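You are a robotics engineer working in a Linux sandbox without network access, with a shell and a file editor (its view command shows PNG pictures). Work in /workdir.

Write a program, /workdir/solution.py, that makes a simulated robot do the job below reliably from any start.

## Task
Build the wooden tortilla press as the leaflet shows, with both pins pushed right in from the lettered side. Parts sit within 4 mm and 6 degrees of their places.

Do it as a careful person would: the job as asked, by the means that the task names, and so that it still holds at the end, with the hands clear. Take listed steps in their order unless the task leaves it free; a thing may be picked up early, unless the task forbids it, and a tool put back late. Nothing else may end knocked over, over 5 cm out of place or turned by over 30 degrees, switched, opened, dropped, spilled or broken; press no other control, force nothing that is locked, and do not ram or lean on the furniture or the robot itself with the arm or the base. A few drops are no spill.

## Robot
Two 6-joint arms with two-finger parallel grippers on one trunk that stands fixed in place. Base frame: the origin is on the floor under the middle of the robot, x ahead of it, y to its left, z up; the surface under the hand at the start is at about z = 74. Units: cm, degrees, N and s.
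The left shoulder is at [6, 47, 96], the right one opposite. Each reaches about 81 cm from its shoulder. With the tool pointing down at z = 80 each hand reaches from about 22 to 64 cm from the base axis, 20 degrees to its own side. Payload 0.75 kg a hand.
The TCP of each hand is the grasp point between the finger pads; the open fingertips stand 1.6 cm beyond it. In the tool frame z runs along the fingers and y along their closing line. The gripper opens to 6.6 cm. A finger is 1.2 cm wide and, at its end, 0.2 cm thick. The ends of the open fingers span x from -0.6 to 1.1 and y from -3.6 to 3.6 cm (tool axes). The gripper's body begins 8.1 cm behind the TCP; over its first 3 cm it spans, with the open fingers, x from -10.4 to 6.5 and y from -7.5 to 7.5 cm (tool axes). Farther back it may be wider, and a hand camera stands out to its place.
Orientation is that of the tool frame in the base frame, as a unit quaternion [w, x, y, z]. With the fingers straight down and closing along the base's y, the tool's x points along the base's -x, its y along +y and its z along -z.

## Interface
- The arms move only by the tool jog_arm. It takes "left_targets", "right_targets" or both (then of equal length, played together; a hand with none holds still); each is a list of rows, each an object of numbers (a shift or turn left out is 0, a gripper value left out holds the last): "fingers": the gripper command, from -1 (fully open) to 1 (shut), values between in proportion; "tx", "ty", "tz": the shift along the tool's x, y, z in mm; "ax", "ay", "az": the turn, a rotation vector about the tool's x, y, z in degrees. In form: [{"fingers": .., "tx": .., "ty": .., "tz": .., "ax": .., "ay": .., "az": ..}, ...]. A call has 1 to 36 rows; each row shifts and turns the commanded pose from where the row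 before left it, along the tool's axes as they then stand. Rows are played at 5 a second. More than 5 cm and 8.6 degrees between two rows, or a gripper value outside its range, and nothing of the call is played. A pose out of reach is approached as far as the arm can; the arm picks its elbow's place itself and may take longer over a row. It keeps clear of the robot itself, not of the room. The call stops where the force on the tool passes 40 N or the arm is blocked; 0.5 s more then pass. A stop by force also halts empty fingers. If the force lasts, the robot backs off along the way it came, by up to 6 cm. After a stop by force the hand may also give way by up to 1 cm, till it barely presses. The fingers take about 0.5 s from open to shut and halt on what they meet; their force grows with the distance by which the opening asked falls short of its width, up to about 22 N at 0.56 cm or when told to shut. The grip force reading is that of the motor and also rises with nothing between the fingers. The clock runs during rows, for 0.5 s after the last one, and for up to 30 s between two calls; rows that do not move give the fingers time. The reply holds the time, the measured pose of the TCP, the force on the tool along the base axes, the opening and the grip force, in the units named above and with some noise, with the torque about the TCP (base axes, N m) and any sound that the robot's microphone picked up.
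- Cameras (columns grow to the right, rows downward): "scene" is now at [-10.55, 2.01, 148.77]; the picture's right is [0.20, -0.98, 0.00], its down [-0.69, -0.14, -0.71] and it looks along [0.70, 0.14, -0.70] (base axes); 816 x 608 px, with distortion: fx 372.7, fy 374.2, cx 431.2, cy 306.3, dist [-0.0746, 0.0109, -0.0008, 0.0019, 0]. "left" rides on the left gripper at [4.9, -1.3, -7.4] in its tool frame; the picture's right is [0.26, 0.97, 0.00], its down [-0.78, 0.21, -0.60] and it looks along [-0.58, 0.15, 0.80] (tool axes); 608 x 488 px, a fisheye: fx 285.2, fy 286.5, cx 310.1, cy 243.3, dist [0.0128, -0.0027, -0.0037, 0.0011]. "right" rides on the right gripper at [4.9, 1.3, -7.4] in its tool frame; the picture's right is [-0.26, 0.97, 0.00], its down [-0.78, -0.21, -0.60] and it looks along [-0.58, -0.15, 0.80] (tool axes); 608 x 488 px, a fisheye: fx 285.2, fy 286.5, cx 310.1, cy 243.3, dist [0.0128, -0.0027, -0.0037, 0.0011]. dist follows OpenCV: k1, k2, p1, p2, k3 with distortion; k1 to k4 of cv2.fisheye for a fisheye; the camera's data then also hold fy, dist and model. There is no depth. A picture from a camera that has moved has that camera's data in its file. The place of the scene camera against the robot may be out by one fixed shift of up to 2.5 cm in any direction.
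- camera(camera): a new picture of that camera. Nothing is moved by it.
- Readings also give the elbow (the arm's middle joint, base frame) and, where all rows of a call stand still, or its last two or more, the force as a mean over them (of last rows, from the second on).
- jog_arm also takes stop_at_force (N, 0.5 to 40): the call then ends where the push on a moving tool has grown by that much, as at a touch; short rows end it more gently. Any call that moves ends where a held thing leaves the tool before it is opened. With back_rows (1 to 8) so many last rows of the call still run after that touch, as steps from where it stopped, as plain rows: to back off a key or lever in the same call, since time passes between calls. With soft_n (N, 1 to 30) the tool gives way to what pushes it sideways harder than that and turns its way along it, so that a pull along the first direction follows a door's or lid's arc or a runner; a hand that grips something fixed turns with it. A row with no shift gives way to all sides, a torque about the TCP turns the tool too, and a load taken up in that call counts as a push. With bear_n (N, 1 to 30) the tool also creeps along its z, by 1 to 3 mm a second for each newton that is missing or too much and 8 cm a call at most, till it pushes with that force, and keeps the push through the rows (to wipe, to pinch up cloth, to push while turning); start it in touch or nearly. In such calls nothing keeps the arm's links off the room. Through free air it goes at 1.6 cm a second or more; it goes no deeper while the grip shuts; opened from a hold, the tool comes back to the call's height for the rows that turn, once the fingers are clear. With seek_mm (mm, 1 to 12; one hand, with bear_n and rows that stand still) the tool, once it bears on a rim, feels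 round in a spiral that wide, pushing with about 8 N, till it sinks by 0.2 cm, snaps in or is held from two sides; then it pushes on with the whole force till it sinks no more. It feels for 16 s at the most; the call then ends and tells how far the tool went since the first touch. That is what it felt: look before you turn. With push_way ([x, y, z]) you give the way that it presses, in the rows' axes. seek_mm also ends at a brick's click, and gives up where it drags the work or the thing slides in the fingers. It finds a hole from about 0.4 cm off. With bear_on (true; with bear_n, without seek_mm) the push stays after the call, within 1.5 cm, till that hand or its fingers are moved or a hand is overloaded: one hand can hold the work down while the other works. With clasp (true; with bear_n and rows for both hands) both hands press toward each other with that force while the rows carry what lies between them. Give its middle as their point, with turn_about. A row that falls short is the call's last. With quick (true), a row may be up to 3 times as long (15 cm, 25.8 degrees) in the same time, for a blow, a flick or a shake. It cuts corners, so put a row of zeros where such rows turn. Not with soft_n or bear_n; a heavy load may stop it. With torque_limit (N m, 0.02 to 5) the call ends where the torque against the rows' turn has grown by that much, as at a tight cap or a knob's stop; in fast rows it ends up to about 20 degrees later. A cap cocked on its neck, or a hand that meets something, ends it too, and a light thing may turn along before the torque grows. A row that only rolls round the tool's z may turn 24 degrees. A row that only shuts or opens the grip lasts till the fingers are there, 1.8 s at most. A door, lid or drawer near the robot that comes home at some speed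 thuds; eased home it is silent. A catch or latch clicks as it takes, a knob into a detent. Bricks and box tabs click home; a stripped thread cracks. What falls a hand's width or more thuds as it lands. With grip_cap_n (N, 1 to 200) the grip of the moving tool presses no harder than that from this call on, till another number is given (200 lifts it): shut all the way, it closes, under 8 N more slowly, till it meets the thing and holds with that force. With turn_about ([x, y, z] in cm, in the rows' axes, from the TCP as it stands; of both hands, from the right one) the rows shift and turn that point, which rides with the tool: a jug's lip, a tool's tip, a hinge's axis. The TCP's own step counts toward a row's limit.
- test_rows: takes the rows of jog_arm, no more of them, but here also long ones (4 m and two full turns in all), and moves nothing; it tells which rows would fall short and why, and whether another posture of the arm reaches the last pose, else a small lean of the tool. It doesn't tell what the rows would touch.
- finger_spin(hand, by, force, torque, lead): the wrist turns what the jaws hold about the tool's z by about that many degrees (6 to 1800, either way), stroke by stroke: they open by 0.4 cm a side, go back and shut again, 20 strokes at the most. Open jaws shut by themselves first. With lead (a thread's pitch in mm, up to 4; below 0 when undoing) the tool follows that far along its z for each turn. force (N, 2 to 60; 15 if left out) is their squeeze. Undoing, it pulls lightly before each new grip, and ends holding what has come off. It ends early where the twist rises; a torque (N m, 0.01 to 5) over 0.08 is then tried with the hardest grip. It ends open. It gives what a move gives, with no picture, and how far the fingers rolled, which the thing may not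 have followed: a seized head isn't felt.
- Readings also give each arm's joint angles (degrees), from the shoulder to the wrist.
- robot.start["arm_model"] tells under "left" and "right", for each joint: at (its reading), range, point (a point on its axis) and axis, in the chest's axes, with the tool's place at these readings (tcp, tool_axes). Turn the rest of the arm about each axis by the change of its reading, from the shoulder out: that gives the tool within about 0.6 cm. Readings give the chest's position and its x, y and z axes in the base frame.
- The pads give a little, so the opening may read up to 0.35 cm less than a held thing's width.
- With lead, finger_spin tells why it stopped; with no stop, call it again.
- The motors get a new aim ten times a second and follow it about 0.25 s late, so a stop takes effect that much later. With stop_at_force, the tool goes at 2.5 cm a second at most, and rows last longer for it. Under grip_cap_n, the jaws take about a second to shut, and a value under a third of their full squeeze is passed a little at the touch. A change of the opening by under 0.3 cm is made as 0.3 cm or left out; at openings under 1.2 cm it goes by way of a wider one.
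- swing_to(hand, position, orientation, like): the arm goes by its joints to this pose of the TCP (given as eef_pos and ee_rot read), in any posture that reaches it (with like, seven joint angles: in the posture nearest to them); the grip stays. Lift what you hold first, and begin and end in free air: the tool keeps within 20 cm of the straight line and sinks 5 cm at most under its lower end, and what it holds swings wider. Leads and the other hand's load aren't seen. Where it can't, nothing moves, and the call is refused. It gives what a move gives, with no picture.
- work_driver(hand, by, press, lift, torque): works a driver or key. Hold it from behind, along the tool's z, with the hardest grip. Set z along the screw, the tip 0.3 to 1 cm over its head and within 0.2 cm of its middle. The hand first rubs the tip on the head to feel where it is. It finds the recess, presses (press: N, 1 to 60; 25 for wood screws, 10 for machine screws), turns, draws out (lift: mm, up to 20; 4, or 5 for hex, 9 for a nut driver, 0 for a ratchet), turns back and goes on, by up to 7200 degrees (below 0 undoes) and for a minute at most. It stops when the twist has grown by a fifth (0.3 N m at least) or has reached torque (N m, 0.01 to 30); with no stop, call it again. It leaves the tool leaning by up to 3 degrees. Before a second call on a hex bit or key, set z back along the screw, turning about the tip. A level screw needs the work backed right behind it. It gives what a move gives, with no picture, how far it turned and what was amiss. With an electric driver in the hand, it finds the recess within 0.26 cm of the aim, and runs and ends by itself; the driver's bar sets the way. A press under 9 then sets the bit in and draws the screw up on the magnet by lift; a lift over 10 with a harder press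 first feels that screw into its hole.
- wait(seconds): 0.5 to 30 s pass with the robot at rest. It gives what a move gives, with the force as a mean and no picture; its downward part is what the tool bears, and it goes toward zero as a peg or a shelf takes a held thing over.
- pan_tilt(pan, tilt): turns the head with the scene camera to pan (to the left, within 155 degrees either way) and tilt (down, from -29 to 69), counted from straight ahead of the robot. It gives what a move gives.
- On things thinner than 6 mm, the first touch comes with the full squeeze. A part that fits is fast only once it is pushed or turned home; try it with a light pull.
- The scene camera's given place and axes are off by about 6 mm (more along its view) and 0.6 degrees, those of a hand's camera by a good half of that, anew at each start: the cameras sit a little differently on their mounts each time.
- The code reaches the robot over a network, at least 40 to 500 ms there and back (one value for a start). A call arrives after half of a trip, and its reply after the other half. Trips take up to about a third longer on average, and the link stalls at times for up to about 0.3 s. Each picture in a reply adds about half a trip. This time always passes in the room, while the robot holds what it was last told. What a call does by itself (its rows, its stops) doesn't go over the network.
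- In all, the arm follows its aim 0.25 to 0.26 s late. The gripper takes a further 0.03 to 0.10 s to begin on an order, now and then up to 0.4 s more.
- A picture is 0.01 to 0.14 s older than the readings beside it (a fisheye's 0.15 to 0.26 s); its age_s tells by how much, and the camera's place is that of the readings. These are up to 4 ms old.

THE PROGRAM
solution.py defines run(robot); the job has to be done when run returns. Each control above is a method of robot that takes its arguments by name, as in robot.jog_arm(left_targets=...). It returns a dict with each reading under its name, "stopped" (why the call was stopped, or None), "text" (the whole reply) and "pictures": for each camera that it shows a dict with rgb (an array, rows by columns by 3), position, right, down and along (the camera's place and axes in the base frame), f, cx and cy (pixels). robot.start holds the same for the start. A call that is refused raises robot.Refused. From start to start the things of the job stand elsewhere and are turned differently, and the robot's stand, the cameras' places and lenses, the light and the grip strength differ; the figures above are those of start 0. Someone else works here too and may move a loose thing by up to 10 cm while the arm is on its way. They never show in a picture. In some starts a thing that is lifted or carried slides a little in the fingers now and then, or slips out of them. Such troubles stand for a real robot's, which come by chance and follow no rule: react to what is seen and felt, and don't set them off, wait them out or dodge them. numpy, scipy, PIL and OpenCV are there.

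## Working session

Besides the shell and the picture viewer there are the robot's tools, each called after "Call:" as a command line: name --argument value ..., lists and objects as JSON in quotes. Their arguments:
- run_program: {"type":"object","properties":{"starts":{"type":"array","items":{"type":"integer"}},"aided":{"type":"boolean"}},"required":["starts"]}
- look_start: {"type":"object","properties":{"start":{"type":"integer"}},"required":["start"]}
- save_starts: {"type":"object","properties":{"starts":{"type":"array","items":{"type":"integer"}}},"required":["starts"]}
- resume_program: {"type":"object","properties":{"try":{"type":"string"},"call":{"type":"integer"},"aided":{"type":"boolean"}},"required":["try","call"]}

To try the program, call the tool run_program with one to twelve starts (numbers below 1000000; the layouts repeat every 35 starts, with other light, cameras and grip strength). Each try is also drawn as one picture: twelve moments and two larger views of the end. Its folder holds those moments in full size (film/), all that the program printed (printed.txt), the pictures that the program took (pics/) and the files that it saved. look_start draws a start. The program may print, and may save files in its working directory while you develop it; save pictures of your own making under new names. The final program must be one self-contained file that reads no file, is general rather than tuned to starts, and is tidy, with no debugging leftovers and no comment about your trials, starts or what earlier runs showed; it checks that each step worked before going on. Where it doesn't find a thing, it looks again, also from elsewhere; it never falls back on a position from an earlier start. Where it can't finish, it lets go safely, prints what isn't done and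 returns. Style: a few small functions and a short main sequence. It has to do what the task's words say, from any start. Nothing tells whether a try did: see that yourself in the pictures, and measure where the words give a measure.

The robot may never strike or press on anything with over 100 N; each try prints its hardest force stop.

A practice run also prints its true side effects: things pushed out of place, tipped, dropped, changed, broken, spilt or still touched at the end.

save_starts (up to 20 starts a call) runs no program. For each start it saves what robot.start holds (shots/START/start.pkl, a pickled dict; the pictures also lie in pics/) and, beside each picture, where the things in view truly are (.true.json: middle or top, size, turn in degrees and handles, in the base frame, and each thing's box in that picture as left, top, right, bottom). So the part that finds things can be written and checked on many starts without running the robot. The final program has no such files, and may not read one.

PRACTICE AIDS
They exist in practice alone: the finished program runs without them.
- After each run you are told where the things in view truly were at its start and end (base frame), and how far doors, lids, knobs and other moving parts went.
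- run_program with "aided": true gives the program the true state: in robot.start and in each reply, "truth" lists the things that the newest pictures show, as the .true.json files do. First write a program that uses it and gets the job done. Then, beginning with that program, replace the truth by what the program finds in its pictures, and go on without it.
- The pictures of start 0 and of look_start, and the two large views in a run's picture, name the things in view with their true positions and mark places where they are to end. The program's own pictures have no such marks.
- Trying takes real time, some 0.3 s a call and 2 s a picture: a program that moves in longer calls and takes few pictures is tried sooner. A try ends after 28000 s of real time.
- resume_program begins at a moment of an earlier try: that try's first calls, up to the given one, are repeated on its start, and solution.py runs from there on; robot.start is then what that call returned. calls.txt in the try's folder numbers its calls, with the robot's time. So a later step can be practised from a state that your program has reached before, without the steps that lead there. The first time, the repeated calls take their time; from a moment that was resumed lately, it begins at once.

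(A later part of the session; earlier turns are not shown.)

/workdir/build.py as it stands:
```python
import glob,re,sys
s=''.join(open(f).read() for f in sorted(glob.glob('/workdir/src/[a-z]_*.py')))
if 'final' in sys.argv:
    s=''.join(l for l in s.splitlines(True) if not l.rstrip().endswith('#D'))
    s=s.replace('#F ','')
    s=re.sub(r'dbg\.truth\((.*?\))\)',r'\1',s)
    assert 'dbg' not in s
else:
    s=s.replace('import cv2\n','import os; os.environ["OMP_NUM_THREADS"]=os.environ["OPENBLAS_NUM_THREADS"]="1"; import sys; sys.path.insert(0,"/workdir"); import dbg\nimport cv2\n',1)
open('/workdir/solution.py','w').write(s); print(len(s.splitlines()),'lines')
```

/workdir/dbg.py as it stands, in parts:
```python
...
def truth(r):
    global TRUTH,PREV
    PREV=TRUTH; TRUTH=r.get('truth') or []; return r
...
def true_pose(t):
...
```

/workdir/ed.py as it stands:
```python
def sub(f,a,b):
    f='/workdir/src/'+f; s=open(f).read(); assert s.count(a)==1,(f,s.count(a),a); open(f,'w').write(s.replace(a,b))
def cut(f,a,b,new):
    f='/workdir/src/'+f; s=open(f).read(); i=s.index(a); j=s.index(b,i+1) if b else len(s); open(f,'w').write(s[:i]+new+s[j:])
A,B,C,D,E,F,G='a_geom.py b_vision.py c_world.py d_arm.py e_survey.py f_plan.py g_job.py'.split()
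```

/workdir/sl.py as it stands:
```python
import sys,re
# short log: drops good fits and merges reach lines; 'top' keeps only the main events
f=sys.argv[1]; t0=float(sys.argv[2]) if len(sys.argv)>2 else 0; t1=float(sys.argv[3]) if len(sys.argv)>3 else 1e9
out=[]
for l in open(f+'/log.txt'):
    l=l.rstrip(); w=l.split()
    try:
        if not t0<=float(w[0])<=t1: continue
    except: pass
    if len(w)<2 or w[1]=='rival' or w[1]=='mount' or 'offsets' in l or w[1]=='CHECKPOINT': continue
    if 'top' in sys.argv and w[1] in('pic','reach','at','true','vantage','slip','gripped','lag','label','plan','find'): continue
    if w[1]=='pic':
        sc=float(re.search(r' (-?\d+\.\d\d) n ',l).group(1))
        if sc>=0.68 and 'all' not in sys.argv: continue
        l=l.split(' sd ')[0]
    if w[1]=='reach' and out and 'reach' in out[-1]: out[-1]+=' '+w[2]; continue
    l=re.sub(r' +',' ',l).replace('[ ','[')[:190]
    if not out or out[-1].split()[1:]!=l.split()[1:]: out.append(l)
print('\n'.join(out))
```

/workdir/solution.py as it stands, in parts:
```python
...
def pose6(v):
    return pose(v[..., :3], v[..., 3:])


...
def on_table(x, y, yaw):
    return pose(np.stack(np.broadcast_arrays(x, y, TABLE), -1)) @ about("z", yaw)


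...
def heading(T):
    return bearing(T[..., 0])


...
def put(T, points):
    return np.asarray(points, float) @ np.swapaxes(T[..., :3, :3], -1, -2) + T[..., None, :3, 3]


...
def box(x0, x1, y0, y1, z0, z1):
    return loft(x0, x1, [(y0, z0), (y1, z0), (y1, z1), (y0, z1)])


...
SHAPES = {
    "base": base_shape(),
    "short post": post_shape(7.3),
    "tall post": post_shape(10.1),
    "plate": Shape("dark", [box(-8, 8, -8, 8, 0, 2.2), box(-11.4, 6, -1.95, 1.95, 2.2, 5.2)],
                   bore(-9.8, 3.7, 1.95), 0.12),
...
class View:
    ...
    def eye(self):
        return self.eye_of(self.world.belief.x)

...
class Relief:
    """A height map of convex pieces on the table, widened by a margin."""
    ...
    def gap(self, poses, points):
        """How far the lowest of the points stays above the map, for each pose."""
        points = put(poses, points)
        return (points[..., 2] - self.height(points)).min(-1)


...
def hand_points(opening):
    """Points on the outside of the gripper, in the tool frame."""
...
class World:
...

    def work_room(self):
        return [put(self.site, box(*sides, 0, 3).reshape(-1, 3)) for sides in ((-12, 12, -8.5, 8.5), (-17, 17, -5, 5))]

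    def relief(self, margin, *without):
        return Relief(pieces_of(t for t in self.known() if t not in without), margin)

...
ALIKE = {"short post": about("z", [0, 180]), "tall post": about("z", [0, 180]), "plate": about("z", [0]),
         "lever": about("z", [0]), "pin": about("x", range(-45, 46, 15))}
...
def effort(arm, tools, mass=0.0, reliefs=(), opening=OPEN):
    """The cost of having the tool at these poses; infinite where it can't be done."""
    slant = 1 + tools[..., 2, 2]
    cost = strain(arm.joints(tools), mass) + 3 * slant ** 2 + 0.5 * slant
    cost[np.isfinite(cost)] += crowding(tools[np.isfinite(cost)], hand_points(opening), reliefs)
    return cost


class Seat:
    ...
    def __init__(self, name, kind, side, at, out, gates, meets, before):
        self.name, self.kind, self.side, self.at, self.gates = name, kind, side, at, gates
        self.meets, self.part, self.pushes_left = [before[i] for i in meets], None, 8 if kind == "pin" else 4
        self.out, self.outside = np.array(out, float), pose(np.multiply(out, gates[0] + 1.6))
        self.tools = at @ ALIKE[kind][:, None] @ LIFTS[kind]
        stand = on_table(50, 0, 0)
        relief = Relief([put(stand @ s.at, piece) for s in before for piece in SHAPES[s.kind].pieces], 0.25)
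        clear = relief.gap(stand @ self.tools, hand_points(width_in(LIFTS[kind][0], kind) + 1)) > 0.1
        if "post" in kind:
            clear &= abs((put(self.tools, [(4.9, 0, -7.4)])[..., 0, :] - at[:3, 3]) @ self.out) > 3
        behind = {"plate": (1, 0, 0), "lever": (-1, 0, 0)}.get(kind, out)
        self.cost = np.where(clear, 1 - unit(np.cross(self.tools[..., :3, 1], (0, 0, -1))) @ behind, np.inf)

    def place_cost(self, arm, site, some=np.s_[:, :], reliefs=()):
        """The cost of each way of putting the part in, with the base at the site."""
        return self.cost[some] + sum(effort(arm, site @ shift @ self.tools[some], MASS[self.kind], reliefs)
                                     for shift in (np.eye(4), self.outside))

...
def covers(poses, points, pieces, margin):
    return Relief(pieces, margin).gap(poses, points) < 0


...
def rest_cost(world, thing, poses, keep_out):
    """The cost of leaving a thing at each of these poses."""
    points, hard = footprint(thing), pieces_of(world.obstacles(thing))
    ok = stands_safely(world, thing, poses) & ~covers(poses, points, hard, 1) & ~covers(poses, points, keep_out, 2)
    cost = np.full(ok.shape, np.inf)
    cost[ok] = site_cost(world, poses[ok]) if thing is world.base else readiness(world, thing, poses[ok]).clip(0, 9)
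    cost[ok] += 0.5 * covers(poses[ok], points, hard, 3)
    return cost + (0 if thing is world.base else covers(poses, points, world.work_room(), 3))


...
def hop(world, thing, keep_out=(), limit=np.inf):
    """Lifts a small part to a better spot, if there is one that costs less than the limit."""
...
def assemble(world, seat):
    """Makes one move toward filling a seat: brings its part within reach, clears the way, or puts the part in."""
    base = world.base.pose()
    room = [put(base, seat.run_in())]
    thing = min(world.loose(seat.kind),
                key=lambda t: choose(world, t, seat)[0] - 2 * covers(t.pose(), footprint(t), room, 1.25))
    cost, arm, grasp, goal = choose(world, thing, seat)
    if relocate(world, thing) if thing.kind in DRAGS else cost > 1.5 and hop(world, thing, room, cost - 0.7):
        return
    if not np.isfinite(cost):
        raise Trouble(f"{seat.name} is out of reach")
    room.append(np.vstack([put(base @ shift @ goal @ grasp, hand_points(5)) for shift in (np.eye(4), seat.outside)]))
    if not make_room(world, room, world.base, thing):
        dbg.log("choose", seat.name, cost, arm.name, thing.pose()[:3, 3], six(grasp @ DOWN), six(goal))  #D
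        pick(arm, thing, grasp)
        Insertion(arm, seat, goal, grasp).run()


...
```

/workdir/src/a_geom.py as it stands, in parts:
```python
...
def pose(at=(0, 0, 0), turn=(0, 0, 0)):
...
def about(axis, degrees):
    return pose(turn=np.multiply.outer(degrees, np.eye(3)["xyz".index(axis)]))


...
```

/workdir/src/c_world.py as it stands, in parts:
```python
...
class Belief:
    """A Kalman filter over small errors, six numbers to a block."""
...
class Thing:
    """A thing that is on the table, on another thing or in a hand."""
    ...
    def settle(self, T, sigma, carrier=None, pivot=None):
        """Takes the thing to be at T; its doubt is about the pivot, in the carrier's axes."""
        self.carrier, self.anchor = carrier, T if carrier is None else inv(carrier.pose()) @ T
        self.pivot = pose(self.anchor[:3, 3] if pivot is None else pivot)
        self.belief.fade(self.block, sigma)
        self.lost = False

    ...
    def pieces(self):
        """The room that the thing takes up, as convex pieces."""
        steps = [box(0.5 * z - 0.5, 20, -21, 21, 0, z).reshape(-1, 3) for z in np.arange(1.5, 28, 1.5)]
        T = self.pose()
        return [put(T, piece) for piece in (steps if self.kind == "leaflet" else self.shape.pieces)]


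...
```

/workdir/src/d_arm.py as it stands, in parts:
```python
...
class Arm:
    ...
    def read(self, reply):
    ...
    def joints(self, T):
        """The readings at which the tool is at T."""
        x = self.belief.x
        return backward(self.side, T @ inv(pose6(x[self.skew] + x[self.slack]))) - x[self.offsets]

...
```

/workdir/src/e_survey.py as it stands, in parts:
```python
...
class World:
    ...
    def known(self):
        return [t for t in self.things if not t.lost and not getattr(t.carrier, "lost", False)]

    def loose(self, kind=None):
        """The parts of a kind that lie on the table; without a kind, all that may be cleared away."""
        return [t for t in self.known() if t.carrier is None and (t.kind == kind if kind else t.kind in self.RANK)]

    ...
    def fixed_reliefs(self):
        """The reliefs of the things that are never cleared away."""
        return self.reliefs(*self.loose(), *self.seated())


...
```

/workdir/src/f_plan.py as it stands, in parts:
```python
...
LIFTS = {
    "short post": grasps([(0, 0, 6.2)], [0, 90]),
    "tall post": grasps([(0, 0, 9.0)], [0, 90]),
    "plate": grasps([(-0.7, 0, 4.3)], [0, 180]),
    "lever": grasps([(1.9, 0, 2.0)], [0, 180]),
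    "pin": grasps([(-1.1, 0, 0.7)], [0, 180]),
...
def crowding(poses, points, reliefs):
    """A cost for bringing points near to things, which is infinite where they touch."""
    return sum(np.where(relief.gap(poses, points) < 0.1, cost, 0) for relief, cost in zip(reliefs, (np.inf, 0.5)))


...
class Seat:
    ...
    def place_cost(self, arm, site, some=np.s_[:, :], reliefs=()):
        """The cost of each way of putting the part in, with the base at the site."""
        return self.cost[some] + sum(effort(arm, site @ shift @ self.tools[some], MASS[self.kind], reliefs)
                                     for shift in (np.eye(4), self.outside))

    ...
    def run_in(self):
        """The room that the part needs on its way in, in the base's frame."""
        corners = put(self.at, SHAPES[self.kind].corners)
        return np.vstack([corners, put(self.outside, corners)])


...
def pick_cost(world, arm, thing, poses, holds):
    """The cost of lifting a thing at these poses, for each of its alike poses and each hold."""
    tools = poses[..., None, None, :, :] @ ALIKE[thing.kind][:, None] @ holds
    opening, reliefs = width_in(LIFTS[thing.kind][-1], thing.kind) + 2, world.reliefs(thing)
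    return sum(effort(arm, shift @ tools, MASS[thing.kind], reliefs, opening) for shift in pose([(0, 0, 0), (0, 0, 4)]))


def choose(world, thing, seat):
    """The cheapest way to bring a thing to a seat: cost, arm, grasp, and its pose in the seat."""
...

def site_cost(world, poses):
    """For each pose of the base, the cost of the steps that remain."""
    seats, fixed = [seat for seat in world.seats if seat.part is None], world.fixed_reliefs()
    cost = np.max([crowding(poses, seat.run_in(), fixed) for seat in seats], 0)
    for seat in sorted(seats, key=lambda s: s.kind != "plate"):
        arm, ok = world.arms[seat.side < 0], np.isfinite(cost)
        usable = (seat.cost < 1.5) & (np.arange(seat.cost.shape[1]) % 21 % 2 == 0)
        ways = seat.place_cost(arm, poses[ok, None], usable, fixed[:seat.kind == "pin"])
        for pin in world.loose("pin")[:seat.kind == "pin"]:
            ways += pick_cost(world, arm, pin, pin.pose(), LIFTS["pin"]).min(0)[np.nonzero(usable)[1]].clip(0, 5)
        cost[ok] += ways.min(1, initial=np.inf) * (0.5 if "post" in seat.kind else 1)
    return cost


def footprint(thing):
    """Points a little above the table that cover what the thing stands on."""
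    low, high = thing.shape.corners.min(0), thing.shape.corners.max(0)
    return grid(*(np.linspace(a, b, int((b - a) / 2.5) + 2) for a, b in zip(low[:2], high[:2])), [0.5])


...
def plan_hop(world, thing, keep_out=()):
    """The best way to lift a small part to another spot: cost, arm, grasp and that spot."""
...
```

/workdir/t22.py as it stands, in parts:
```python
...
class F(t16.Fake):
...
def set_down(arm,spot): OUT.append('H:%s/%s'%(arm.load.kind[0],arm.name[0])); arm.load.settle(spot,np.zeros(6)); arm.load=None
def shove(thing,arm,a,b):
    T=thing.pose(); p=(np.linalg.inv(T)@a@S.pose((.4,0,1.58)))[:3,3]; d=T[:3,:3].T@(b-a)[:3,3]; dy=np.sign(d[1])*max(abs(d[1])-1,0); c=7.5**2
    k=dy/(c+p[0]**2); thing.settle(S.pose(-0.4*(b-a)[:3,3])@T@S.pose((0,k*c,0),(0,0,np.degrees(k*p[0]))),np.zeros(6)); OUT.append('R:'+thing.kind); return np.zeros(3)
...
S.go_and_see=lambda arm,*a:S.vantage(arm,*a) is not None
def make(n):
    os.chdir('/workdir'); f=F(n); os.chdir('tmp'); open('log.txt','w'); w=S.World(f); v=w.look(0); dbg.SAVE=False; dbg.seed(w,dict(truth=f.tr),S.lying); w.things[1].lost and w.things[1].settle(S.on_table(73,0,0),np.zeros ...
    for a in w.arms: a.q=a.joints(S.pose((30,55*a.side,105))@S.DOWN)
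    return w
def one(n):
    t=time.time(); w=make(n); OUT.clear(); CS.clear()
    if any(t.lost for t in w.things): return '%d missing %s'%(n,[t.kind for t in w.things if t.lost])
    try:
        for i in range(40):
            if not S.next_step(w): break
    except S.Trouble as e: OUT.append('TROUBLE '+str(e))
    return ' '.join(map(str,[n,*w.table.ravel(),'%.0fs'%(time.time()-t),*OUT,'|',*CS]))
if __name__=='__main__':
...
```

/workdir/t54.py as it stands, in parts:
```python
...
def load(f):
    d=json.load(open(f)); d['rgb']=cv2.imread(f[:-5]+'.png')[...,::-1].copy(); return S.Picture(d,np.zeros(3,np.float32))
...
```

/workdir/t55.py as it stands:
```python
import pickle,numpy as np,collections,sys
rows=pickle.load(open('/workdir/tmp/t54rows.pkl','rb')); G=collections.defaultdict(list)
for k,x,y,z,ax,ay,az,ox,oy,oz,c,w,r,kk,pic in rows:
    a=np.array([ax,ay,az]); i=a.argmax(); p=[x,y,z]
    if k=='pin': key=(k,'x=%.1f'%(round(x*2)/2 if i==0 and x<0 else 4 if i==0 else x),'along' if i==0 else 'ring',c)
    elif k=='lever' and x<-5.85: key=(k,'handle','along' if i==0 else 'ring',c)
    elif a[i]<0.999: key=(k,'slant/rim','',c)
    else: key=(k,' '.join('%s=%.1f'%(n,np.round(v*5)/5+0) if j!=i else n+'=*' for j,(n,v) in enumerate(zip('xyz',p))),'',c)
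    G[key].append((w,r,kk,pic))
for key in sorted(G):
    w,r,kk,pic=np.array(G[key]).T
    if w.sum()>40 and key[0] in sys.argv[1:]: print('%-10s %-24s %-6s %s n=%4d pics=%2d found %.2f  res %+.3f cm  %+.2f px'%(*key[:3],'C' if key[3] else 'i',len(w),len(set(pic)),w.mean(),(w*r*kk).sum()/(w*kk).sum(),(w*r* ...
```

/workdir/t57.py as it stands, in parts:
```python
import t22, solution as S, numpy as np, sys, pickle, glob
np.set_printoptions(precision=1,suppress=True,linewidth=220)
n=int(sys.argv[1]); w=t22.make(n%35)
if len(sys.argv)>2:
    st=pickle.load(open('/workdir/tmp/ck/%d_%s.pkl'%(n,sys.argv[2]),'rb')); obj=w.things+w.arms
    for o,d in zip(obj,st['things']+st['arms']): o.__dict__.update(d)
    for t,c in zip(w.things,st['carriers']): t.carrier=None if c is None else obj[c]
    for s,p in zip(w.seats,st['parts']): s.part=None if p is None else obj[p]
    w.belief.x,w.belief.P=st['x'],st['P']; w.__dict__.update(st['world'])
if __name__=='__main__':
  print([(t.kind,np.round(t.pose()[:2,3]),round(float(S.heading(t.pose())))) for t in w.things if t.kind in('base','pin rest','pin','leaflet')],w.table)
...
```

```bash
cd /workdir && python3 - <<'EOF'
from ed import *
cut(F,'def site_cost(world, poses):','def footprint','''def site_cost(world, poses):
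    """For each pose of the base, the cost of the steps that remain; a part is best put in by the arm on its side."""
    seats, fixed = [seat for seat in world.seats if seat.part is None], world.fixed_reliefs()
    cost = np.max([crowding(poses, seat.run_in(), fixed) for seat in seats], 0)
    for seat in sorted(seats, key=lambda s: s.kind != "plate"):
        ok, usable = np.isfinite(cost), (seat.cost < 1.5) & (np.arange(seat.cost.shape[1]) % 21 % 2 == 0)
        costs = []
        for arm in world.arms:
            ways = seat.place_cost(arm, poses[ok, None], usable, fixed[:seat.kind == "pin"])
            for pin in world.loose("pin")[:seat.kind == "pin"]:
                ways += pick_cost(world, arm, pin, pin.pose(), LIFTS["pin"]).min(0)[np.nonzero(usable)[1]].clip(0, 5)
            costs.append(ways.min(1, initial=np.inf) + (arm.side != seat.side))
        cost[ok] += np.minimum(*costs) * (0.5 if "post" in seat.kind else 1)
    return cost


''')
EOF
python3 build.py; time python3 t57.py 63; python3 sl.py runs/022_start70 700 9999| grep -v -E "reach|vantage" | cut -c1-160 | head -30; ls tmp/ck | grep ^70_ | tr '\n' ' '
```

```text
1765 lines
 701.7 at tap [-0.15 -0.25 -0.12] F [-3. 5. 1.]
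 705.7 SEATED pin 1 [-0.12 0.14 -0.08] [0. -0. -0.1] base [38.83 3.01 -95.95]
 705.7 true pi -9.88 -0.74 6.50 (e -0.03 -0.02 -0.08) y0 t91 | sh -9.92 -3.15 4.80 (e 0.01 0.03 0.04) y0 t0 | pl -1.82 0.11 5.40 (e 0.02 0.00 0.01) y-1 t0 | sh 
 713.8 plan lever here 3.11 best 0.06 onward 1.05
 713.8 drag lever right [10.38 0. 1.86 0. 20. 0. ] [71.19 -21.01 175.37] [57.19 -27.01 160.37] 8
 735.4 gripped lever 3.85 3.90
 740.7 slip [0.15 0.07 -0.03 -0.01 -0.17 -0.57] [0.11 0.05 -0. 0. -0. -0.22]
 744.0 slip [0.13 0.07 -0.02 0.26 -0.11 -0.45] [0.09 0.07 -0. 0. -0. -0.23]
 745.4 slip [0.14 0.07 -0.04 0.25 -0.11 -0.44] [0.18 0.07 0. -0. 0. -0.53]
 750.2 dragged [0.12 0.01 -0. 0. 0. -0.67]
 757.4 plan lever here 0.06 best 0.06 onward 0.08
 757.4 choose lever 0.06 right [57.05 -27.08 74. ] [2.29 0. 1.93 0. 10. 0. ] [-1.55 0. 8. 0. 0. 0. ]
 776.7 gripped lever 3.85 3.90
 801.4 true le -1.59 -0.17 14.10 (e 0.09 0.08 0.04) y0 t0 | ta 9.84 3.04 6.20 (e 0.02 0.14 0.02) y0 t0 | ta 9.79 -3.19 6.20 (e 0.09 0.02 0.08) y0 t0
 801.4 at [-0.03 0.01 4.83] [-0.5 0.1 0.4] base [38.93 3.03 -96.08] [0.08 0.01] [0.09 -0.03] F [0. 1. 2.]
 806.7 true le -1.92 0.10 13.80 (e 0.21 0.12 0.05) y0 t1 | ta 9.84 3.04 6.20 (e 0.03 0.13 0.03) y0 t0 | ta 9.79 -3.19 6.20 (e 0.09 0.03 0.08) y0 t0
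 806.7 at [-0.25 0.24 4.39] [0.5 0.8 0.1] base [38.9 3.13 -96.15] [0.09 0.01] [0.09 -0.03] F [-5. -8. -3.]
 812.1 true le -1.69 -0.18 13.00 (e 0.21 0.13 0.01) y-1 t1 | ta 9.84 3.04 6.20 (e 0.04 0.13 0.03) y0 t0 | ta 9.79 -3.19 6.20 (e 0.09 0.03 0.08) y0 t0
 812.1 at [-0.03 -0.04 3.73] [0.2 -0.1 -0. ] base [38.91 3.2 -96.13] [0.1 0.01] [0.09 -0.02] F [6. 7. -4.]
 814.9 true le -1.64 0.33 11.80 (e 0.14 0.08 0.00) y-1 t5 | ta 9.84 3.04 6.20 (e 0.09 0.11 0.04) y0 t0 | ta 9.79 -3.19 6.20 (e 0.10 0.09 0.06) y0 t0
 814.9 at [-0.11 0.22 3.37] [-0.2 -4.4 -0.8] base [38.91 3.24 -96. ] [0.14 -0.01] [0.1 0.07] F [2. 2. 3.]
 814.9 CAUGHT lever 2.30
 817.7 true le -1.70 -0.08 13.10 (e 0.12 0.09 0.08) y-1 t5 | ta 9.84 3.04 6.20 (e 0.10 0.14 0.04) y0 t0 | ta 9.79 -3.19 6.20 (e 0.09 0.09 0.05) y0 t0
 817.7 at [-0.19 -0.1 4.87] [0.3 -5. -0.3] base [38.92 3.26 -96.01] [0.15 0.04] [0.08 0.06] F [1. 1. -7.]
 824.1 true le -1.69 -0.18 13.20 (e 0.08 0.08 0.07) y0 t1 | ta 9.84 3.04 6.20 (e 0.12 0.15 0.05) y0 t0 | ta 9.79 -3.19 6.20 (e 0.10 0.10 0.05) y0 t0
 824.1 at [-0.2 -0.15 3.97] [0.2 0. 0.1] base [38.94 3.26 -95.98] [0.17 0.05] [0.1 0.08] F [-6. -7. -1.]
 828.2 true le -1.59 -0.17 13.10 (e 0.16 0.17 0.07) y0 t1 | ta 9.84 3.04 6.20 (e 0.13 0.17 0.05) y0 t0 | ta 9.79 -3.19 6.20 (e 0.11 0.11 0.04) y0 t0
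 828.2 at [-0.02 -0.04 3.89] [-0.1 -0.1 0.2] base [38.96 3.26 -95.97] [0.18 0.08] [0.1 0.09] F [2. 3. -5.]
 828.2 edge in -1
 837.0 true le -1.48 -0.26 11.90 (e 0.20 0.13 0.02) y0 t1 | ta 9.84 3.04 6.20 (e 0.13 0.15 0.05) y0 t0 | ta 9.80 -3.29 6.30 (e 0.14 0.16 -0.04) y0 t1
70_106.8.pkl 70_152.0.pkl 70_182.5.pkl 70_216.5.pkl 70_249.1.pkl 70_301.4.pkl 70_353.1.pkl 70_365.8.pkl 70_428.2.pkl 70_483.1.pkl 70_579.5.pkl 70_64.7.pkl 70_646.6.pkl 70_676.0.pkl 70_713.8.pkl 70_757.4.pkl 70_862.6.pkl 70_890.6.pkl 70_9.2.pkl Traceback (most recent call last):
  File "/workdir/t57.py", line 11, in <module>
    print([(t.kind,np.round(t.pose()[:2,3]),round(float(S.heading(t.pose())))) for t in w.things if t.kind in('base','pin rest','pin','leaflet')],w.table)
                            ~~~~~~^^
  File "/workdir/solution.py", line 435, in pose
    T = self.pivot @ pose6(x[..., self.block]) @ inv(self.pivot) @ self.anchor
        ~~~~~~~~~~~^~~~~~~~~~~~~~~~~~~~~~~~~~~
ValueError: matmul: Input operand 0 does not have enough dimensions (has 0, gufunc core with signature (n?,k),(k,m?)->(n?,m?) requires 1)

real	0m0.822s
user	0m0.715s
sys	0m0.103s
```

```bash
cd /workdir && time python3 t57.py 63 70.6; cat lib0.py | head -30; grep -n "class Fake" -A 14 t16.py; ls shots | wc -l
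```

```text
[('base', array([52., 17.]), -87), ('leaflet', array([72., 14.]), -4), ('pin rest', array([37., -6.]), 76), ('pin', array([33., -8.]), -14), ('pin', array([34., -2.]), -14)] [[ 26 -42]
 [110  81]]
[32. 34. 36. 38. 40. 42. 44. 46. 48. 50. 52. 54. 56. 58.]
-10    -         -         -         -         -         -         -         -         -         -         -         -         -         -     
 -8    -         -         -         -         -         -         -         -         -         -         -         -         -         -     
 -6    -         -         -         -         -         -         -         -         -         -         -         -         -         -     
 -4    -         -         -         -         -         -         -         -         -         -         -         -         -         -     
 -2    -         -         -         -         -         -         -         -         -         -         -         -         -         -     
  0    -         -         -         -         -         -         -         -         -         -         -         -         -         -     
  2    -         -         -         -         -         -         -         -         -         -         -         -         -         -     
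  4    -         -         -         -         -         -         -         -         -         -         -         -         -         -     
  6    -         -         -         -         -         -         -         -         -         -         -         -         -         -     
  8    -         -         -         -         -         -         -         -         -         -         -         -         -         -     
 10    -         -         -         -         -         -         -         -         -         -       6.8/-90     -         -         -     
 12    -         -         -         -         -         -         -         -         -       5.5/-90   6.7/-105    -         -         -     
 14    -         -         -       5.8/-150  7.9/-30     -         -       6.2/-150  5.5/-90   5.7/-90   5.8/-105    -         -         -     
 16    -         -         -       5.9/-150  5.2/-150  5.3/-150  4.1/-105  4.4/-105  4.7/-105  4.7/-105  5.8/-105  7.4/-105    -         -     
 18    -         -         -       4.1/-90   4.1/-105  3.8/-105  3.9/-105  4.1/-105  4.4/-105  5.0/-105  5.9/-105    -         -         -     
 20    -         -         -       3.9/-90   4.2/-90   4.0/-105  4.1/-105  4.5/-105  4.7/-105  5.4/-105  6.4/-120  8.4/-120    -         -     
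 22    -         -         -       4.3/-90   4.4/-90   4.4/-105  4.6/-105  4.9/-90   5.4/-120  5.5/-120  6.0/-120  7.1/-120    -         -     
 24    -         -         -       4.5/-90   4.6/-90   4.8/-90   5.2/-90   5.4/-135  5.4/-120  5.4/-120  5.6/-105  6.4/-120    -         -     
import json,pickle,numpy as np,cv2
def truth(s):
    th={}
    for c in ['scene','left','right']:
        for t in json.load(open(f'shots/{s}/pics/000_{c}.true.json'))['things']:
            th[(t['name'],tuple(t['centre']))]=t
    return list(th.values())
def start(s): return pickle.load(open(f'shots/{s}/start.pkl','rb'))
def proj(pic,P):
    R=np.array([pic['right'],pic['down'],pic['along']]); Q=(np.asarray(P,float)-pic['position'])@R.T
    d=pic['dist']
    if pic['model']=='fisheye':
        r=np.hypot(Q[...,0],Q[...,1])+1e-9; t=np.arctan2(r,Q[...,2]); t2=t*t
        k=t*(1+t2*(d[0]+t2*(d[1]+t2*(d[2]+t2*d[3]))))/r
        return np.stack([Q[...,0]*k*pic['f']+pic['cx'],Q[...,1]*k*pic['fy']+pic['cy']],-1)
    x=Q[...,0]/Q[...,2];y=Q[...,1]/Q[...,2];r2=x*x+y*y;k=1+r2*(d[0]+r2*(d[1]+r2*d[4]))
    return np.stack([(x*k+2*d[2]*x*y+d[3]*(r2+2*x*x))*pic['f']+pic['cx'],(y*k+d[2]*(r2+2*y*y)+2*d[3]*x*y)*pic['fy']+pic['cy']],-1)
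def topview(pic,z=74,k=2.0):
    X,Y=np.meshgrid(np.arange(105,5,-1/k),np.arange(80,-70,-1/k),indexing='ij')
    uv=proj(pic,np.stack([X,Y,0*X+z],-1)).astype(np.float32)
    return cv2.remap(np.ascontiguousarray(pic['rgb'][...,::-1]),uv[...,0],uv[...,1],cv2.INTER_LINEAR)
3:class Fake:
4-    def __init__(s,n):
5-        s.start=lib0.start(n); s.n=n; s.T={h:S.forward(k,np.array(s.start[h+'_joint angles'])[[0,1,3,4,5,6]]*[-k,1,1,-k,1,-k]+[0,S.BEND,-S.BEND,0,0,0]) for h,k in(('left',1),('right',-1))}; s.rows=0; s.tr=lib0.truth(n)
6-    def reply(s):
7-        r=dict(stopped=None,time=s.rows/5,text='')
8-        for h,k in(('left',1),('right',-1)):
9-            q=(S.backward(k,s.T[h])-[0,S.BEND,-S.BEND,0,0,0])*[-k,1,1,-k,1,-k]
10-            r.update({h+'_joint angles':np.insert(q,2,0),h+'_eef_pos':s.T[h][:3,3],h+'_gripper_width':6.6,h+'_contact_force':[0,0,0]})
11-        return r
12-    def jog_arm(s,**k):
13-        (n,rows),=k.items(); h=n[:-8]
14-        for r in rows:
15-            v=np.array([r.get(a,0) for a in('tx','ty','tz','ax','ay','az')])/(10,10,10,1,1,1); assert np.linalg.norm(v[:3])<5 and np.linalg.norm(v[3:])<8.6
16-            s.T[h]=s.T[h]@S.pose6(v); s.rows+=1
17-        return s.reply()
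35
real	0m1.120s
user	0m1.005s
sys	0m0.108s
```

```bash
cd /workdir && cat > t59.py <<'EOF'
from t57 import *
seat=w.seats[7]; pin=w.loose('pin')[0]; print(pin.pose(), w.base.pose(), [(t.kind,t.pose()[:3,3]) for t in w.things[1:3]])
for arm in w.arms:
    print(arm.name,'pick',S.pick_cost(w,arm,pin,pin.pose(),S.LIFTS['pin']).min(0))
    print('place',seat.place_cost(arm,w.base.pose(),reliefs=w.fixed_reliefs()).min(0))
    print('place norelief',seat.place_cost(arm,w.base.pose()).min(0))
print(S.plan_hop(w,pin)[0])
print(S.choose(w,pin,seat)[0])
EOF
python3 t59.py 70 890.6; python3 sl.py runs/022_start70 850 9999| grep -v -E "reach|vantage" | cut -c1-160 | head -20
```

```text
[[ 0.9  0.5  0.  49.8]
 [-0.5  0.9 -0.  -5.9]
 [-0.  -0.   1.  76.2]
 [ 0.   0.   0.   1. ]] [[-0.1  1.  -0.  38.9]
 [-1.  -0.1 -0.   3.1]
 [-0.   0.   1.  74. ]
 [ 0.   0.   0.   1. ]] [('leaflet', array([73.2, 23.2, 74. ])), ('pin rest', array([54.3, -4.8, 74. ]))]
left pick [inf inf inf inf inf inf inf inf inf inf inf inf inf inf inf inf inf inf inf inf inf inf inf inf inf inf inf inf inf inf inf inf inf inf inf inf inf inf inf inf inf inf]
place [inf inf inf inf inf inf inf inf 0.1 inf inf inf inf inf inf inf inf inf inf inf inf inf inf inf inf inf inf inf inf inf inf inf inf inf inf inf inf inf inf inf inf inf]
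place norelief [inf inf inf inf inf inf inf inf 0.1 inf inf inf inf inf inf inf inf inf inf inf inf inf inf inf inf inf inf inf inf inf inf inf inf inf inf inf inf inf inf inf inf inf]
right pick [inf inf inf inf inf inf inf inf inf inf inf inf inf inf inf inf inf inf inf inf inf inf inf inf inf inf inf inf inf inf inf inf inf inf inf inf inf inf inf inf inf inf]
place [inf inf inf inf inf inf inf inf 0.1 inf inf inf inf inf inf inf inf inf inf inf inf inf inf inf inf inf inf inf inf inf inf inf inf inf inf inf inf inf inf inf inf inf]
place norelief [inf inf inf inf inf inf inf inf  0. inf inf inf inf inf inf inf inf inf inf inf inf inf inf inf inf inf inf inf inf inf inf inf inf inf inf inf inf inf inf inf inf inf]
inf
inf
 862.6 poke lever [0.25 0.19 0. ] ('right', array([21.84, -24.75, 82.14]))
 879.2 at tap [0.19 0.13 0.01] F [-5. -6. 2.]
 881.2 at tap [0.29 0.22 -0.01] F [-5. -6. 1.]
 885.4 SEATED lever [-0.09 0.16 -0. ] [0. 0. -0.4] base [38.96 3.18 -95.83]
 885.4 true le -1.72 0.12 9.30 (e 0.08 0.04 -0.00) y-1 t0 | ta 9.84 3.04 6.20 (e 0.07 0.13 0.06) y0 t0 | ta 9.79 -3.19 6.20 (e 0.10 0.07 0.08) y0 t0
 890.6 label -1 1.34 0.48
 890.6 TROUBLE the pin can't be moved to a better place
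 890.6 label -1 1.36 0.48
 890.6 TROUBLE the pin can't be moved to a better place
 890.6 label -1 1.36 0.48
 890.6 TROUBLE the pin can't be moved to a better place
 890.6 label -1 1.38 0.48
 890.6 TROUBLE the pin can't be moved to a better place
 890.6 label -1 1.34 0.48
 890.6 TROUBLE the pin can't be moved to a better place
 890.6 real s 2130.76
```

```bash
cd /workdir && python3 - <<'EOF'
from ed import *
sub(F,'''        self.out, self.outside = np.array(out, float), pose(np.multiply(out, gates[0] + 1.6))
''','''        self.out = np.array(out, float)
        self.outside, self.deepest = pose(np.outer([gates[0] + 1.6, (gates[-1] - 1.5) * (kind == "pin")], out))
''')
sub(F,'clear = relief.gap(stand @ self.tools, hand_points(','clear = relief.gap(stand @ self.deepest @ self.tools, hand_points(')
sub(F,'''                                     for shift in (np.eye(4), self.outside))''','''                                     for shift in (self.deepest, self.outside))''')
sub(F,'''def site_cost(world, poses):''','''def hemmed_in(world, pin):
    """Whether the press would keep both hands from lifting a pin."""
    press = [put(world.site @ s.at, piece) for s in world.seats if s.kind != "pin" for piece in SHAPES[s.kind].pieces]
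    tools, reliefs = pin.pose() @ ALIKE["pin"][:, None] @ LIFTS["pin"], [Relief(press, 1.5)]
    return all(effort(arm, tools, 0, reliefs, 4.2).min() > 2.5 for arm in world.arms)


def site_cost(world, poses):''')
sub(G,'''    base = world.base.pose()
    room = [put(base, seat.run_in())]
''','''    base = world.base.pose()
    for pin in world.loose("pin"):
        if seat.name == "tall post 1" and hemmed_in(world, pin) and hop(world, pin, world.work_room(8), 9):
            return
    room = [put(base, seat.run_in())]
''')
sub(E,'''    def work_room(self):
        return [put(self.site, box(*sides, 0, 3).reshape(-1, 3)) for sides in ((-12, 12, -8.5, 8.5), (-17, 17, -5, 5))]
''','''    def work_room(self, margin):
        """The room that the base takes up at its site, and that the posts need at its ends."""
        return [put(self.site, box(-x, x, -y, y, 0, 3).reshape(-1, 3)) for x, y in np.add([(12, 8.5), (17, 5)], margin)]
''')
sub(F,'covers(poses, points, world.work_room(), 3))','covers(poses, points, world.work_room(2.5), 0.5))')
EOF
python3 build.py
cat > t60.py <<'EOF'
# library of layouts from checkpoints
import solution as S, numpy as np, pickle, glob, collections
from numpy.linalg import inv
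L={}
by=collections.defaultdict(list)
for f in glob.glob('tmp/ck/*.pkl'):
    n,t=f.split('/')[-1][:-4].split('_')
    try: by[int(n)].append((float(t),f))
    except: pass
for n in sorted(by):
    for t,f in sorted(by[n])[:3]:
        st=pickle.load(open(f,'rb'))
        if t<130 and len(st['things'])==11 and not any(x['lost'] for x in st['things']) and 'table' in st['world'] and 'pivot' in st['things'][0]:
            L[n%35]=dict(table=st['world']['table'],poses=[b['pivot']@S.pose6(st['x'][b['block']])@inv(b['pivot'])@b['anchor'] for b in st['things']],kinds=[b['kind'] for b in st['things']],lettered=st['world'].get('lettered'),n=n,t=t)
            if st['world'].get('lettered',0): break
for k in sorted(L):
    l=L[k]; print(k,l['n'],l['t'],l['table'].ravel(),*['%s(%.0f,%.0f,%.0f)'%(kk[:2],*T[:2,3],S.heading(T)) for kk,T in zip(l['kinds'],l['poses']) if 'post' not in kk][:6],np.round(l['lettered'],1))
pickle.dump(L,open('tmp/layouts.pkl','wb'))
EOF
python3 t60.py
```

```text
1777 linesTraceback (most recent call last):
  File "/workdir/t60.py", line 17, in <module>
    l=L[k]; print(k,l['n'],l['t'],l['table'].ravel(),*['%s(%.0f,%.0f,%.0f)'%(kk[:2],*T[:2,3],S.heading(T)) for kk,T in zip(l['kinds'],l['poses']) if 'post' not in kk][:6],np.round(l['lettered'],1))
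                                                                                                                                                                           ~~~~~~~~^^^^^^^^^^^^^^^^^
    return _wrapfunc(a, 'round', decimals=decimals, out=out)
    return _wrapit(obj, method, *args, **kwds)
    result = getattr(arr, method)(*args, **kwds)
TypeError: unsupported operand type(s) for *: 'NoneType' and 'float'
```

```bash
cd /workdir && cat > t60.py <<'EOF'
# library of layouts from truth, filled up from checkpoints
import solution as S, numpy as np, pickle, glob, collections, dbg, lib0
from numpy.linalg import inv
dbg.S=S; K=["base","leaflet","pin rest","plate","lever",*["tall post","short post","pin"]*2]
by=collections.defaultdict(list); L={}
for f in glob.glob('tmp/ck/*.pkl'):
    n,t=f.split('/')[-1][:-4].split('_')
    if n.isdigit(): by[int(n)%35].append((float(t),f))
for n in range(35):
    poses=[None]*11; table=None
    for t in lib0.truth(n):
        k,T=dbg.true_pose(t); free=[i for i,x in enumerate(K) if x==k and poses[i] is None]
        if free: poses[free[0]]=T
    for t,f in sorted(by[n])[:6]:
        st=pickle.load(open(f,'rb'))
        if t<130 and len(st['things'])==11 and not any(x['lost'] for x in st['things']) and 'table' in st['world']:
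            table=st['world']['table']
            for b in st['things']:
                T=b['pivot']@S.pose6(st['x'][b['block']])@inv(b['pivot'])@b['anchor']
                free=[i for i,x in enumerate(K) if x==b['kind'] and poses[i] is None]
                if free and all(np.linalg.norm((T-poses[i])[:2,3])>3.5 for i,x in enumerate(K) if x==b['kind'] and poses[i] is not None): poses[free[0]]=T
            break
    if poses[1] is None: poses[1]=S.on_table(73,poses[0][1,3],0)
    if table is None: table=np.array([[25,-45],[100,75]])
    miss=[k for k,p in zip(K,poses) if p is None]
    if not miss: L[n]=dict(table=table,poses=poses)
    print(n,table.ravel(),*['%s(%.0f,%.0f,%.0f)'%(kk[:2],*T[:2,3],S.heading(T)) for kk,T in zip(K,poses) if 'post' not in kk and T is not None][:6],miss or '')
pickle.dump(L,open('tmp/layouts.pkl','wb'))
EOF
python3 t60.py
```

```text
0 [ 28 -40 110  84] ba(57,17,-81) le(73,23,-2) pi(54,-5,-116) pl(45,50,-92) le(71,-21,176) pi(52,-0,-26) 
1 [ 25 -45 100  75] ba(44,-7,-100) le(73,-7,0) pi(46,-32,-92) pl(59,20,-98) le(62,-24,98) pi(42,-29,-2) 
2 [ 25 -45 100  75] ba(53,-5,-25) le(73,-5,0) pi(39,-36,-89) pl(60,32,-30) le(61,-33,-84) pi(35,-33,1) 
3 [ 25 -45 100  75] ba(50,-11,-114) le(73,-11,0) pi(55,-38,-66) pl(53,31,-91) le(70,-28,-89) pi(50,-36,24) 
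4 [ 25 -45 100  75] ba(39,19,89) le(73,19,0) pi(34,-12,-67) pl(49,51,44) le(61,-12,-87) pi(30,-10,23) 
5 [ 25 -45 100  75] ba(44,1,-88) le(73,1,0) pi(50,-20,-83) pl(53,32,-4) le(63,-6,-78) pi(46,-18,7) 
6 [ 25 -45 100  75] ba(52,-15,0) le(73,-15,0) pi(59,-30,-91) pl(59,23,103) le(61,-47,165) pi(56,-27,-1) 
7 [ 25 -45 100  75] ba(44,-10,108) le(73,-10,0) pi(49,-32,-83) pl(48,27,-20) le(59,-39,-92) pi(45,-29,7) 
8 [ 25 -45 100  75] ba(59,6,154) le(73,6,0) pi(49,-20,-56) pl(56,34,-56) le(64,-23,-89) pi(44,-19,34) 
9 [ 25 -45 100  75] ba(46,8,-90) le(73,8,0) pi(35,-13,-73) pl(58,46,22) le(61,-14,-80) pi(31,-11,17) 
10 [ 25 -45 100  75] ba(56,-3,166) le(73,-3,0) pi(52,-33,-108) pl(61,23,-117) le(65,-36,95) pi(49,-29,-18) 
11 [ 25 -45 100  75] ba(47,5,176) le(73,5,0) pi(42,-22,-101) pl(62,34,68) le(66,-23,96) pi(39,-19,-11) 
12 [ 25 -45 100  75] ba(42,8,-99) le(73,8,0) pi(45,-17,-90) pl(67,35,-87) le(70,-38,91) pi(41,-14,0) 
13 [ 25 -45 100  75] ba(45,-3,96) le(73,-3,0) pi(46,-38,-113) pl(55,27,20) le(76,-37,146) pi(43,-34,-23) 
14 [ 25 -45 100  75] ba(40,21,-106) le(73,21,0) pi(48,-9,-72) pl(49,55,168) le(57,9,-88) pi(43,-7,18) 
15 [ 26 -52 110  72] ba(52,12,155) le(68,1,0) pi(51,-19,-110) pl(54,48,-15) le(47,-7,-2) pi(49,-14,-20) 
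16 [ 25 -45 100  75] ba(35,2,-82) le(73,2,0) pi(47,-23,-108) pl(55,46,-112) le(68,-33,96) pi(45,-19,-18) 
17 [ 25 -45 100  75] ba(55,4,-32) le(73,4,0) pi(46,-38,-84) pl(62,31,4) le(66,-38,97) pi(42,-35,6) 
18 [ 34 -51 110  73] ba(54,8,170) le(74,-3,4) pi(51,-20,-89) pl(67,34,179) le(65,-35,-170) pi(47,-17,1) 
19 [ 25 -45 100  75] ba(50,-4,-97) le(66,17,-9) pi(50,-25,-67) pl(46,41,93) le(70,-22,103) pi(45,-24,23) 
20 [ 25 -45 100  75] ba(47,6,-3) le(73,6,0) pi(47,-17,-89) pl(48,39,23) le(48,-34,6) pi(43,-14,1) 
21 [ 25 -45 100  75] ba(46,6,32) le(73,6,0) pi(42,-24,-100) pl(60,36,-165) le(68,-20,97) pi(39,-20,-10) 
22 [ 25 -45 100  75] ba(45,9,177) le(73,9,0) pi(50,-26,-97) pl(61,38,-157) le(59,-40,-3) pi(47,-22,-7) 
23 [ 25 -45 100  75] ba(54,-3,-89) le(73,-3,0) pi(40,-24,-54) pl(48,35,-24) le(60,-37,-85) pi(35,-24,36) 
24 [ 29 -54 110  68] ba(41,-4,86) le(69,14,3) pi(51,-26,-79) pl(50,33,-134) le(72,-27,-60) pi(47,-23,11) 
25 [ 31 -61 110  61] ba(46,-7,123) le(76,9,-3) pi(49,-31,-83) pl(58,24,43) le(68,-32,111) pi(45,-28,7) 
26 [ 24 -65 110  57] ba(46,-5,179) le(76,1,3) pi(45,-34,-99) pl(51,18,-99) le(69,-36,-35) pi(42,-31,-9) 
27 [ 30 -46 110  75] ba(52,9,80) le(75,22,16) pi(53,-13,-91) pl(48,49,93) le(47,-26,-4) pi(49,-10,-1) 
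28 [ 26 -42 110  81] ba(52,17,-87) le(72,14,-4) pi(37,-6,76) pl(47,55,169) le(62,-20,-88) pi(34,-1,-14) 
29 [ 24 -61 110  63] ba(49,-9,-101) le(76,3,1) pi(46,-33,-84) pl(58,31,-176) le(71,-34,173) pi(42,-31,6) 
30 [ 20 -45 110  75] ba(45,16,-135) le(66,9,11) pi(50,-17,-101) pl(42,54,-88) le(53,-30,-179) pi(47,-13,-11) 
31 [ 28 -52 110  70] ba(45,4,89) le(74,21,-6) pi(45,-21,-125) pl(56,32,-26) le(60,-9,93) pi(44,-16,-35) 
32 [ 29 -56 110  65] ba(49,1,-94) le(71,-10,4) pi(36,-25,-88) pl(49,29,166) le(54,-43,-178) pi(32,-22,2) 
33 [ 25 -57 110  63] ba(51,5,143) le(70,-7,-5) pi(45,-18,-103) pl(56,35,-121) le(59,-24,-88) pi(42,-14,-13) 
34 [ 26 -42 110  82] ba(48,12,126) le(74,20,-2) pi(55,-11,-82) pl(58,51,25) le(66,-22,-82) pi(51,-8,8) 
```

```bash
cd /workdir && python3 - <<'EOF'
s=open('t22.py').read()
i=s.index('def make(n):'); j=s.index('def one(n):')
s=s[:i]+'''import pickle
LAY=pickle.load(open('/workdir/tmp/layouts.pkl','rb'))
def layout(n):
    if n<35: return LAY[n]
    rng=np.random.default_rng(n); known=[l for l in LAY.values() if l['table'][1,0]==110]
    org=lambda l:np.array([l['table'][0,0],l['table'][:,1].mean(),0])
    o=np.array([rng.uniform(21,33),rng.uniform(-4,22),0]); K=["base","leaflet","pin rest","plate","lever",*["tall post","short post","pin"]*2]
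    while True:
        poses=[None]*11; pieces=[]
        for i in (1,2,0,3,4,5,6,8,9):
            for _ in range(200):
                l=known[rng.integers(len(known))]; T=l['poses'][i]; c=T[:3,3]*(1,1,0)
                M=S.pose(c-org(l)+o+np.r_[rng.normal(size=2)*(2 if i!=1 else 1),0])@S.about('z',rng.normal()*(3 if i==1 else 8 if i==2 else 25))@S.pose(-c)
                th=S.Thing(S.Belief(),K[i]); th.settle(M@T,np.zeros(6)); p=S.put(M@T,S.footprint(th))
                if p[:,0].min()>o[0]+1.5 and abs(p[:,1]-o[1]).max()<58 and not S.covers(M@T,S.footprint(th),pieces,2.5): break
            else: break
            poses[i]=M@T; pieces+=th.pieces()
            if i==2: poses[7],poses[10]=M@l['poses'][7],M@l['poses'][10]; pieces+=[S.put(poses[k],q) for k in (7,10) for q in S.SHAPES['pin'].pieces]
        else: return dict(poses=poses,table=np.array([[o[0],o[1]-61],[110,o[1]+61]]).round().astype(int))
def make(n):
    os.chdir('/workdir'); f=F(0); os.chdir('tmp'); open('log.txt','w'); dbg.SAVE=False; w=S.World(f); l=layout(n); w.table=l['table']
    for t,T in zip(w.things,l['poses']): t.settle(T,np.zeros(6))
    for a in w.arms: a.q=a.joints(S.pose((30,55*a.side,105))@S.DOWN)
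    return w
'''+s[j:]
s=s.replace("return ' '.join(map(str,[n,*w.table.ravel(),","return ' '.join(map(str,[n,'rest(%.0f,%.0f)'%tuple(w.things[2].pose()[:2,3]),")
s=s.replace('def shove(thing,arm,a,b):','def shove(thing,arm,a,b,rise=0):')
open('t22.py','w').write(s)
EOF
time python3 t22.py $(seq 0 34) 2>&1 | cut -c1-330
```

```text
0 rest(54,-5) 48s H:t/l H:s/l D:ba/l(43,15,-141) D:le/r(57,-31,146) D:le/r(39,-7,146) | 0.1l 0.0l 0.0l 0.5r 0.0l 1.3l 1.4l 2.2l
1 rest(46,-32) 7s TROUBLE plate is out of reach | 0.7l 0.1l 0.0r 0.0r
2 rest(39,-36) 29s H:s/l D:ba/l(41,3,-85) | 0.0l 0.0l 0.0r 0.0r 1.0l 0.8r 0.5r 0.5r
3 rest(55,-38) 23s H:t/r D:ba/r(42,-11,-84) TROUBLE plate is out of reach | 0.3l 0.1l 0.0r 0.0r
4 rest(34,-12) 27s D:ba/l(43,13,-106) H:t/l D:le/r(55,-18,-102) | 0.1l 0.4l 0.2r 0.0l 0.0l 1.4l 2.5r 0.5r
5 rest(50,-20) 22s D:ba/l(42,3,-88) R:lever D:le/r(61,-35,-128) | 0.0l 0.0l 0.0r 0.0r 1.2l 0.8r 0.2r 0.5r
6 rest(59,-30) 14s D:ba/r(42,-11,-75) TROUBLE plate is out of reach | 0.1l 0.0l 0.0r 0.0r
7 rest(49,-32) 13s D:ba/r(40,-6,-87) TROUBLE plate is out of reach | 0.0l 0.0l 0.0r 0.0r
8 rest(49,-20) 42s D:ba/l(57,6,169) H:s/l D:ba/l(49,6,-146) D:ba/r(41,6,-86) D:le/r(60,-29,-119) | 0.0l 0.0l 0.0r 0.0r 0.2l 0.9r 0.4r 0.5r
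9 rest(35,-13) 14s R:lever | 0.0l 0.0l 0.6r 0.1r 0.8l 0.8l 2.6r 0.5r
10 rest(52,-33) 32s H:t/r D:ba/r(40,3,-89) D:pl/l(49,35,-102) R:lever D:le/r(35,-34,90) | 0.0l 0.0l 0.0r 0.0r 0.5l 0.8r 0.1r 0.5r
11 rest(42,-22) 36s H:t/r D:ba/l(41,5,-94) D:pl/l(54,40,53) R:lever D:le/r(54,-33,90) | 0.0l 0.0l 0.0r 0.0r 0.4l 1.0r 0.3r 0.5r
12 rest(45,-17) 29s D:ba/l(42,8,-84) R:plate D:pl/l(55,39,-50) R:lever D:le/r(43,-34,-21) | 0.0l 0.9l 0.2r 0.0r 0.1l 1.3r 1.1r 0.5r
13 rest(46,-38) 34s H:t/r H:t/r D:ba/r(43,-11,-69) TROUBLE plate is out of reach | 0.1l 0.1l 0.0r 0.0r
14 rest(48,-9) 26s D:ba/l(42,17,-106) D:le/l(59,37,-58) | 0.1l 0.7l 0.0l 0.2l 0.0l 1.6l 0.1l 0.6r
15 rest(51,-19) 52s H:t/r H:t/r D:le/r(41,-31,133) D:ba/l(40,4,-85) | 0.0l 0.0l 0.0r 0.0r 0.6l 0.8r 0.2r 0.5r
16 rest(47,-23) 22s D:ba/l(41,4,-82) H:s/l TROUBLE the tall post can't be moved to a better place | 0.0l 0.0l 0.0r
17 rest(46,-38) 40s H:s/l D:ba/l(41,2,-92) D:pl/l(56,37,34) R:lever D:le/r(58,-33,121) | 0.0l 0.0l 0.0r 0.0r 0.9l 0.8r 0.1r 0.5r
18 rest(51,-20) 31s H:t/r D:ba/l(48,8,-145) D:ba/r(44,4,-85) D:pl/l(47,40,-151) D:le/r(63,-39,-140) | 0.0l 0.0l 0.1r 0.6r 1.0l 0.9r 0.7r 0.5r
19 rest(50,-25) 42s H:t/r H:t/r D:ba/r(42,2,-82) H:s/l R:lever R:lever D:le/r(38,-35,-58) | 0.0l 0.0l 0.0r 0.0r 0.7l 0.6r 0.2r 0.5r
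20 rest(47,-17) 30s H:s/l D:ba/l(41,8,-78) H:t/r H:t/r | 0.0l 0.0l 0.4r 0.0r 0.1l 1.0r 2.5r 0.5r
21 rest(42,-24) 25s D:ba/l(40,4,-88) D:pl/l(46,38,-165) R:lever D:le/r(54,-34,77) | 0.0l 1.5l 0.0r 0.7r 0.4l 0.8r 0.3r 0.5r
22 rest(50,-26) 37s H:t/r D:ba/l(41,5,-93) D:pl/l(49,40,-157) D:le/r(37,-34,-63) | 0.0l 0.0l 0.0r 0.2r 0.4l 1.0r 0.3r 0.5r
23 rest(40,-24) 40s H:t/r H:s/l H:t/l D:ba/r(42,3,-89) D:pl/l(52,37,-69) | 0.0l 0.0l 0.0r 0.0r 0.8l 0.8r 0.5r 0.5r
24 rest(51,-26) 23s D:ba/l(41,4,-79) H:s/l H:t/r R:lever R:lever D:le/r(47,-45,-36) | 0.0l 0.1l 0.1r 0.1r 0.3l 0.7r 0.4r 0.5r
25 rest(49,-31) 11s D:ba/r(40,-7,-87) H:t/r TROUBLE plate is out of reach | 0.0l 0.0l 0.0r 0.0r
26 rest(45,-34) 35s H:t/r H:t/r D:ba/r(40,-7,-91) D:pl/l(51,24,-99) TROUBLE plate is out of reach | 0.1l 0.0l 0.0r 0.0r
27 rest(53,-13) 30s H:t/l D:ba/l(40,15,5) H:t/r D:le/r(41,-2,-169) | 0.0l 0.4l 0.0l 0.1l 0.0l 0.5r 0.8l 1.1r
28 rest(37,-6) 28s H:s/l D:ba/l(44,19,-102) H:t/r TROUBLE lever is out of reach | 0.0l 0.0l 1.1r 0.6r 0.0l 0.1l
29 rest(46,-33) 35s H:t/r H:s/l D:ba/r(41,3,-86) D:pl/l(46,37,-176) | 0.0l 0.0l 0.0r 0.0r 0.6l 0.8r 0.8r 0.5r
30 rest(50,-17) 30s H:t/r D:ba/l(39,6,-90) | 0.0l 0.0l 0.0r 0.0r 0.1l 1.1r 0.7r 0.5r
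31 rest(45,-21) 39s H:s/l D:ba/l(41,6,-76) H:s/l D:pl/l(54,36,-56) R:lever D:le/r(42,-35,-16) | 0.0l 0.0l 0.2r 0.0r 0.1l 0.8r 0.8r 0.5r
32 rest(36,-25) 43s H:t/r H:s/l D:ba/r(43,3,-79) D:pl/l(45,37,166) H:s/l D:le/r(58,-41,137) | 0.0l 0.0l 0.1r 0.1r 0.6l 0.7r 0.4r 0.5r
33 rest(45,-18) 25s H:t/r D:ba/l(41,7,-97) | 0.0l 0.0l 0.0r 0.0r 1.0l 2.3r 0.7r 0.5r
34 rest(55,-11) 39s H:t/r H:t/r D:ba/l(38,6,-99) H:p/r R:lever | 0.0l 0.0l 0.0r 0.0r 0.2l 1.3r 1.5r 1.1r
real	9m4.933s
user	14m42.530s
sys	1m59.415s
```

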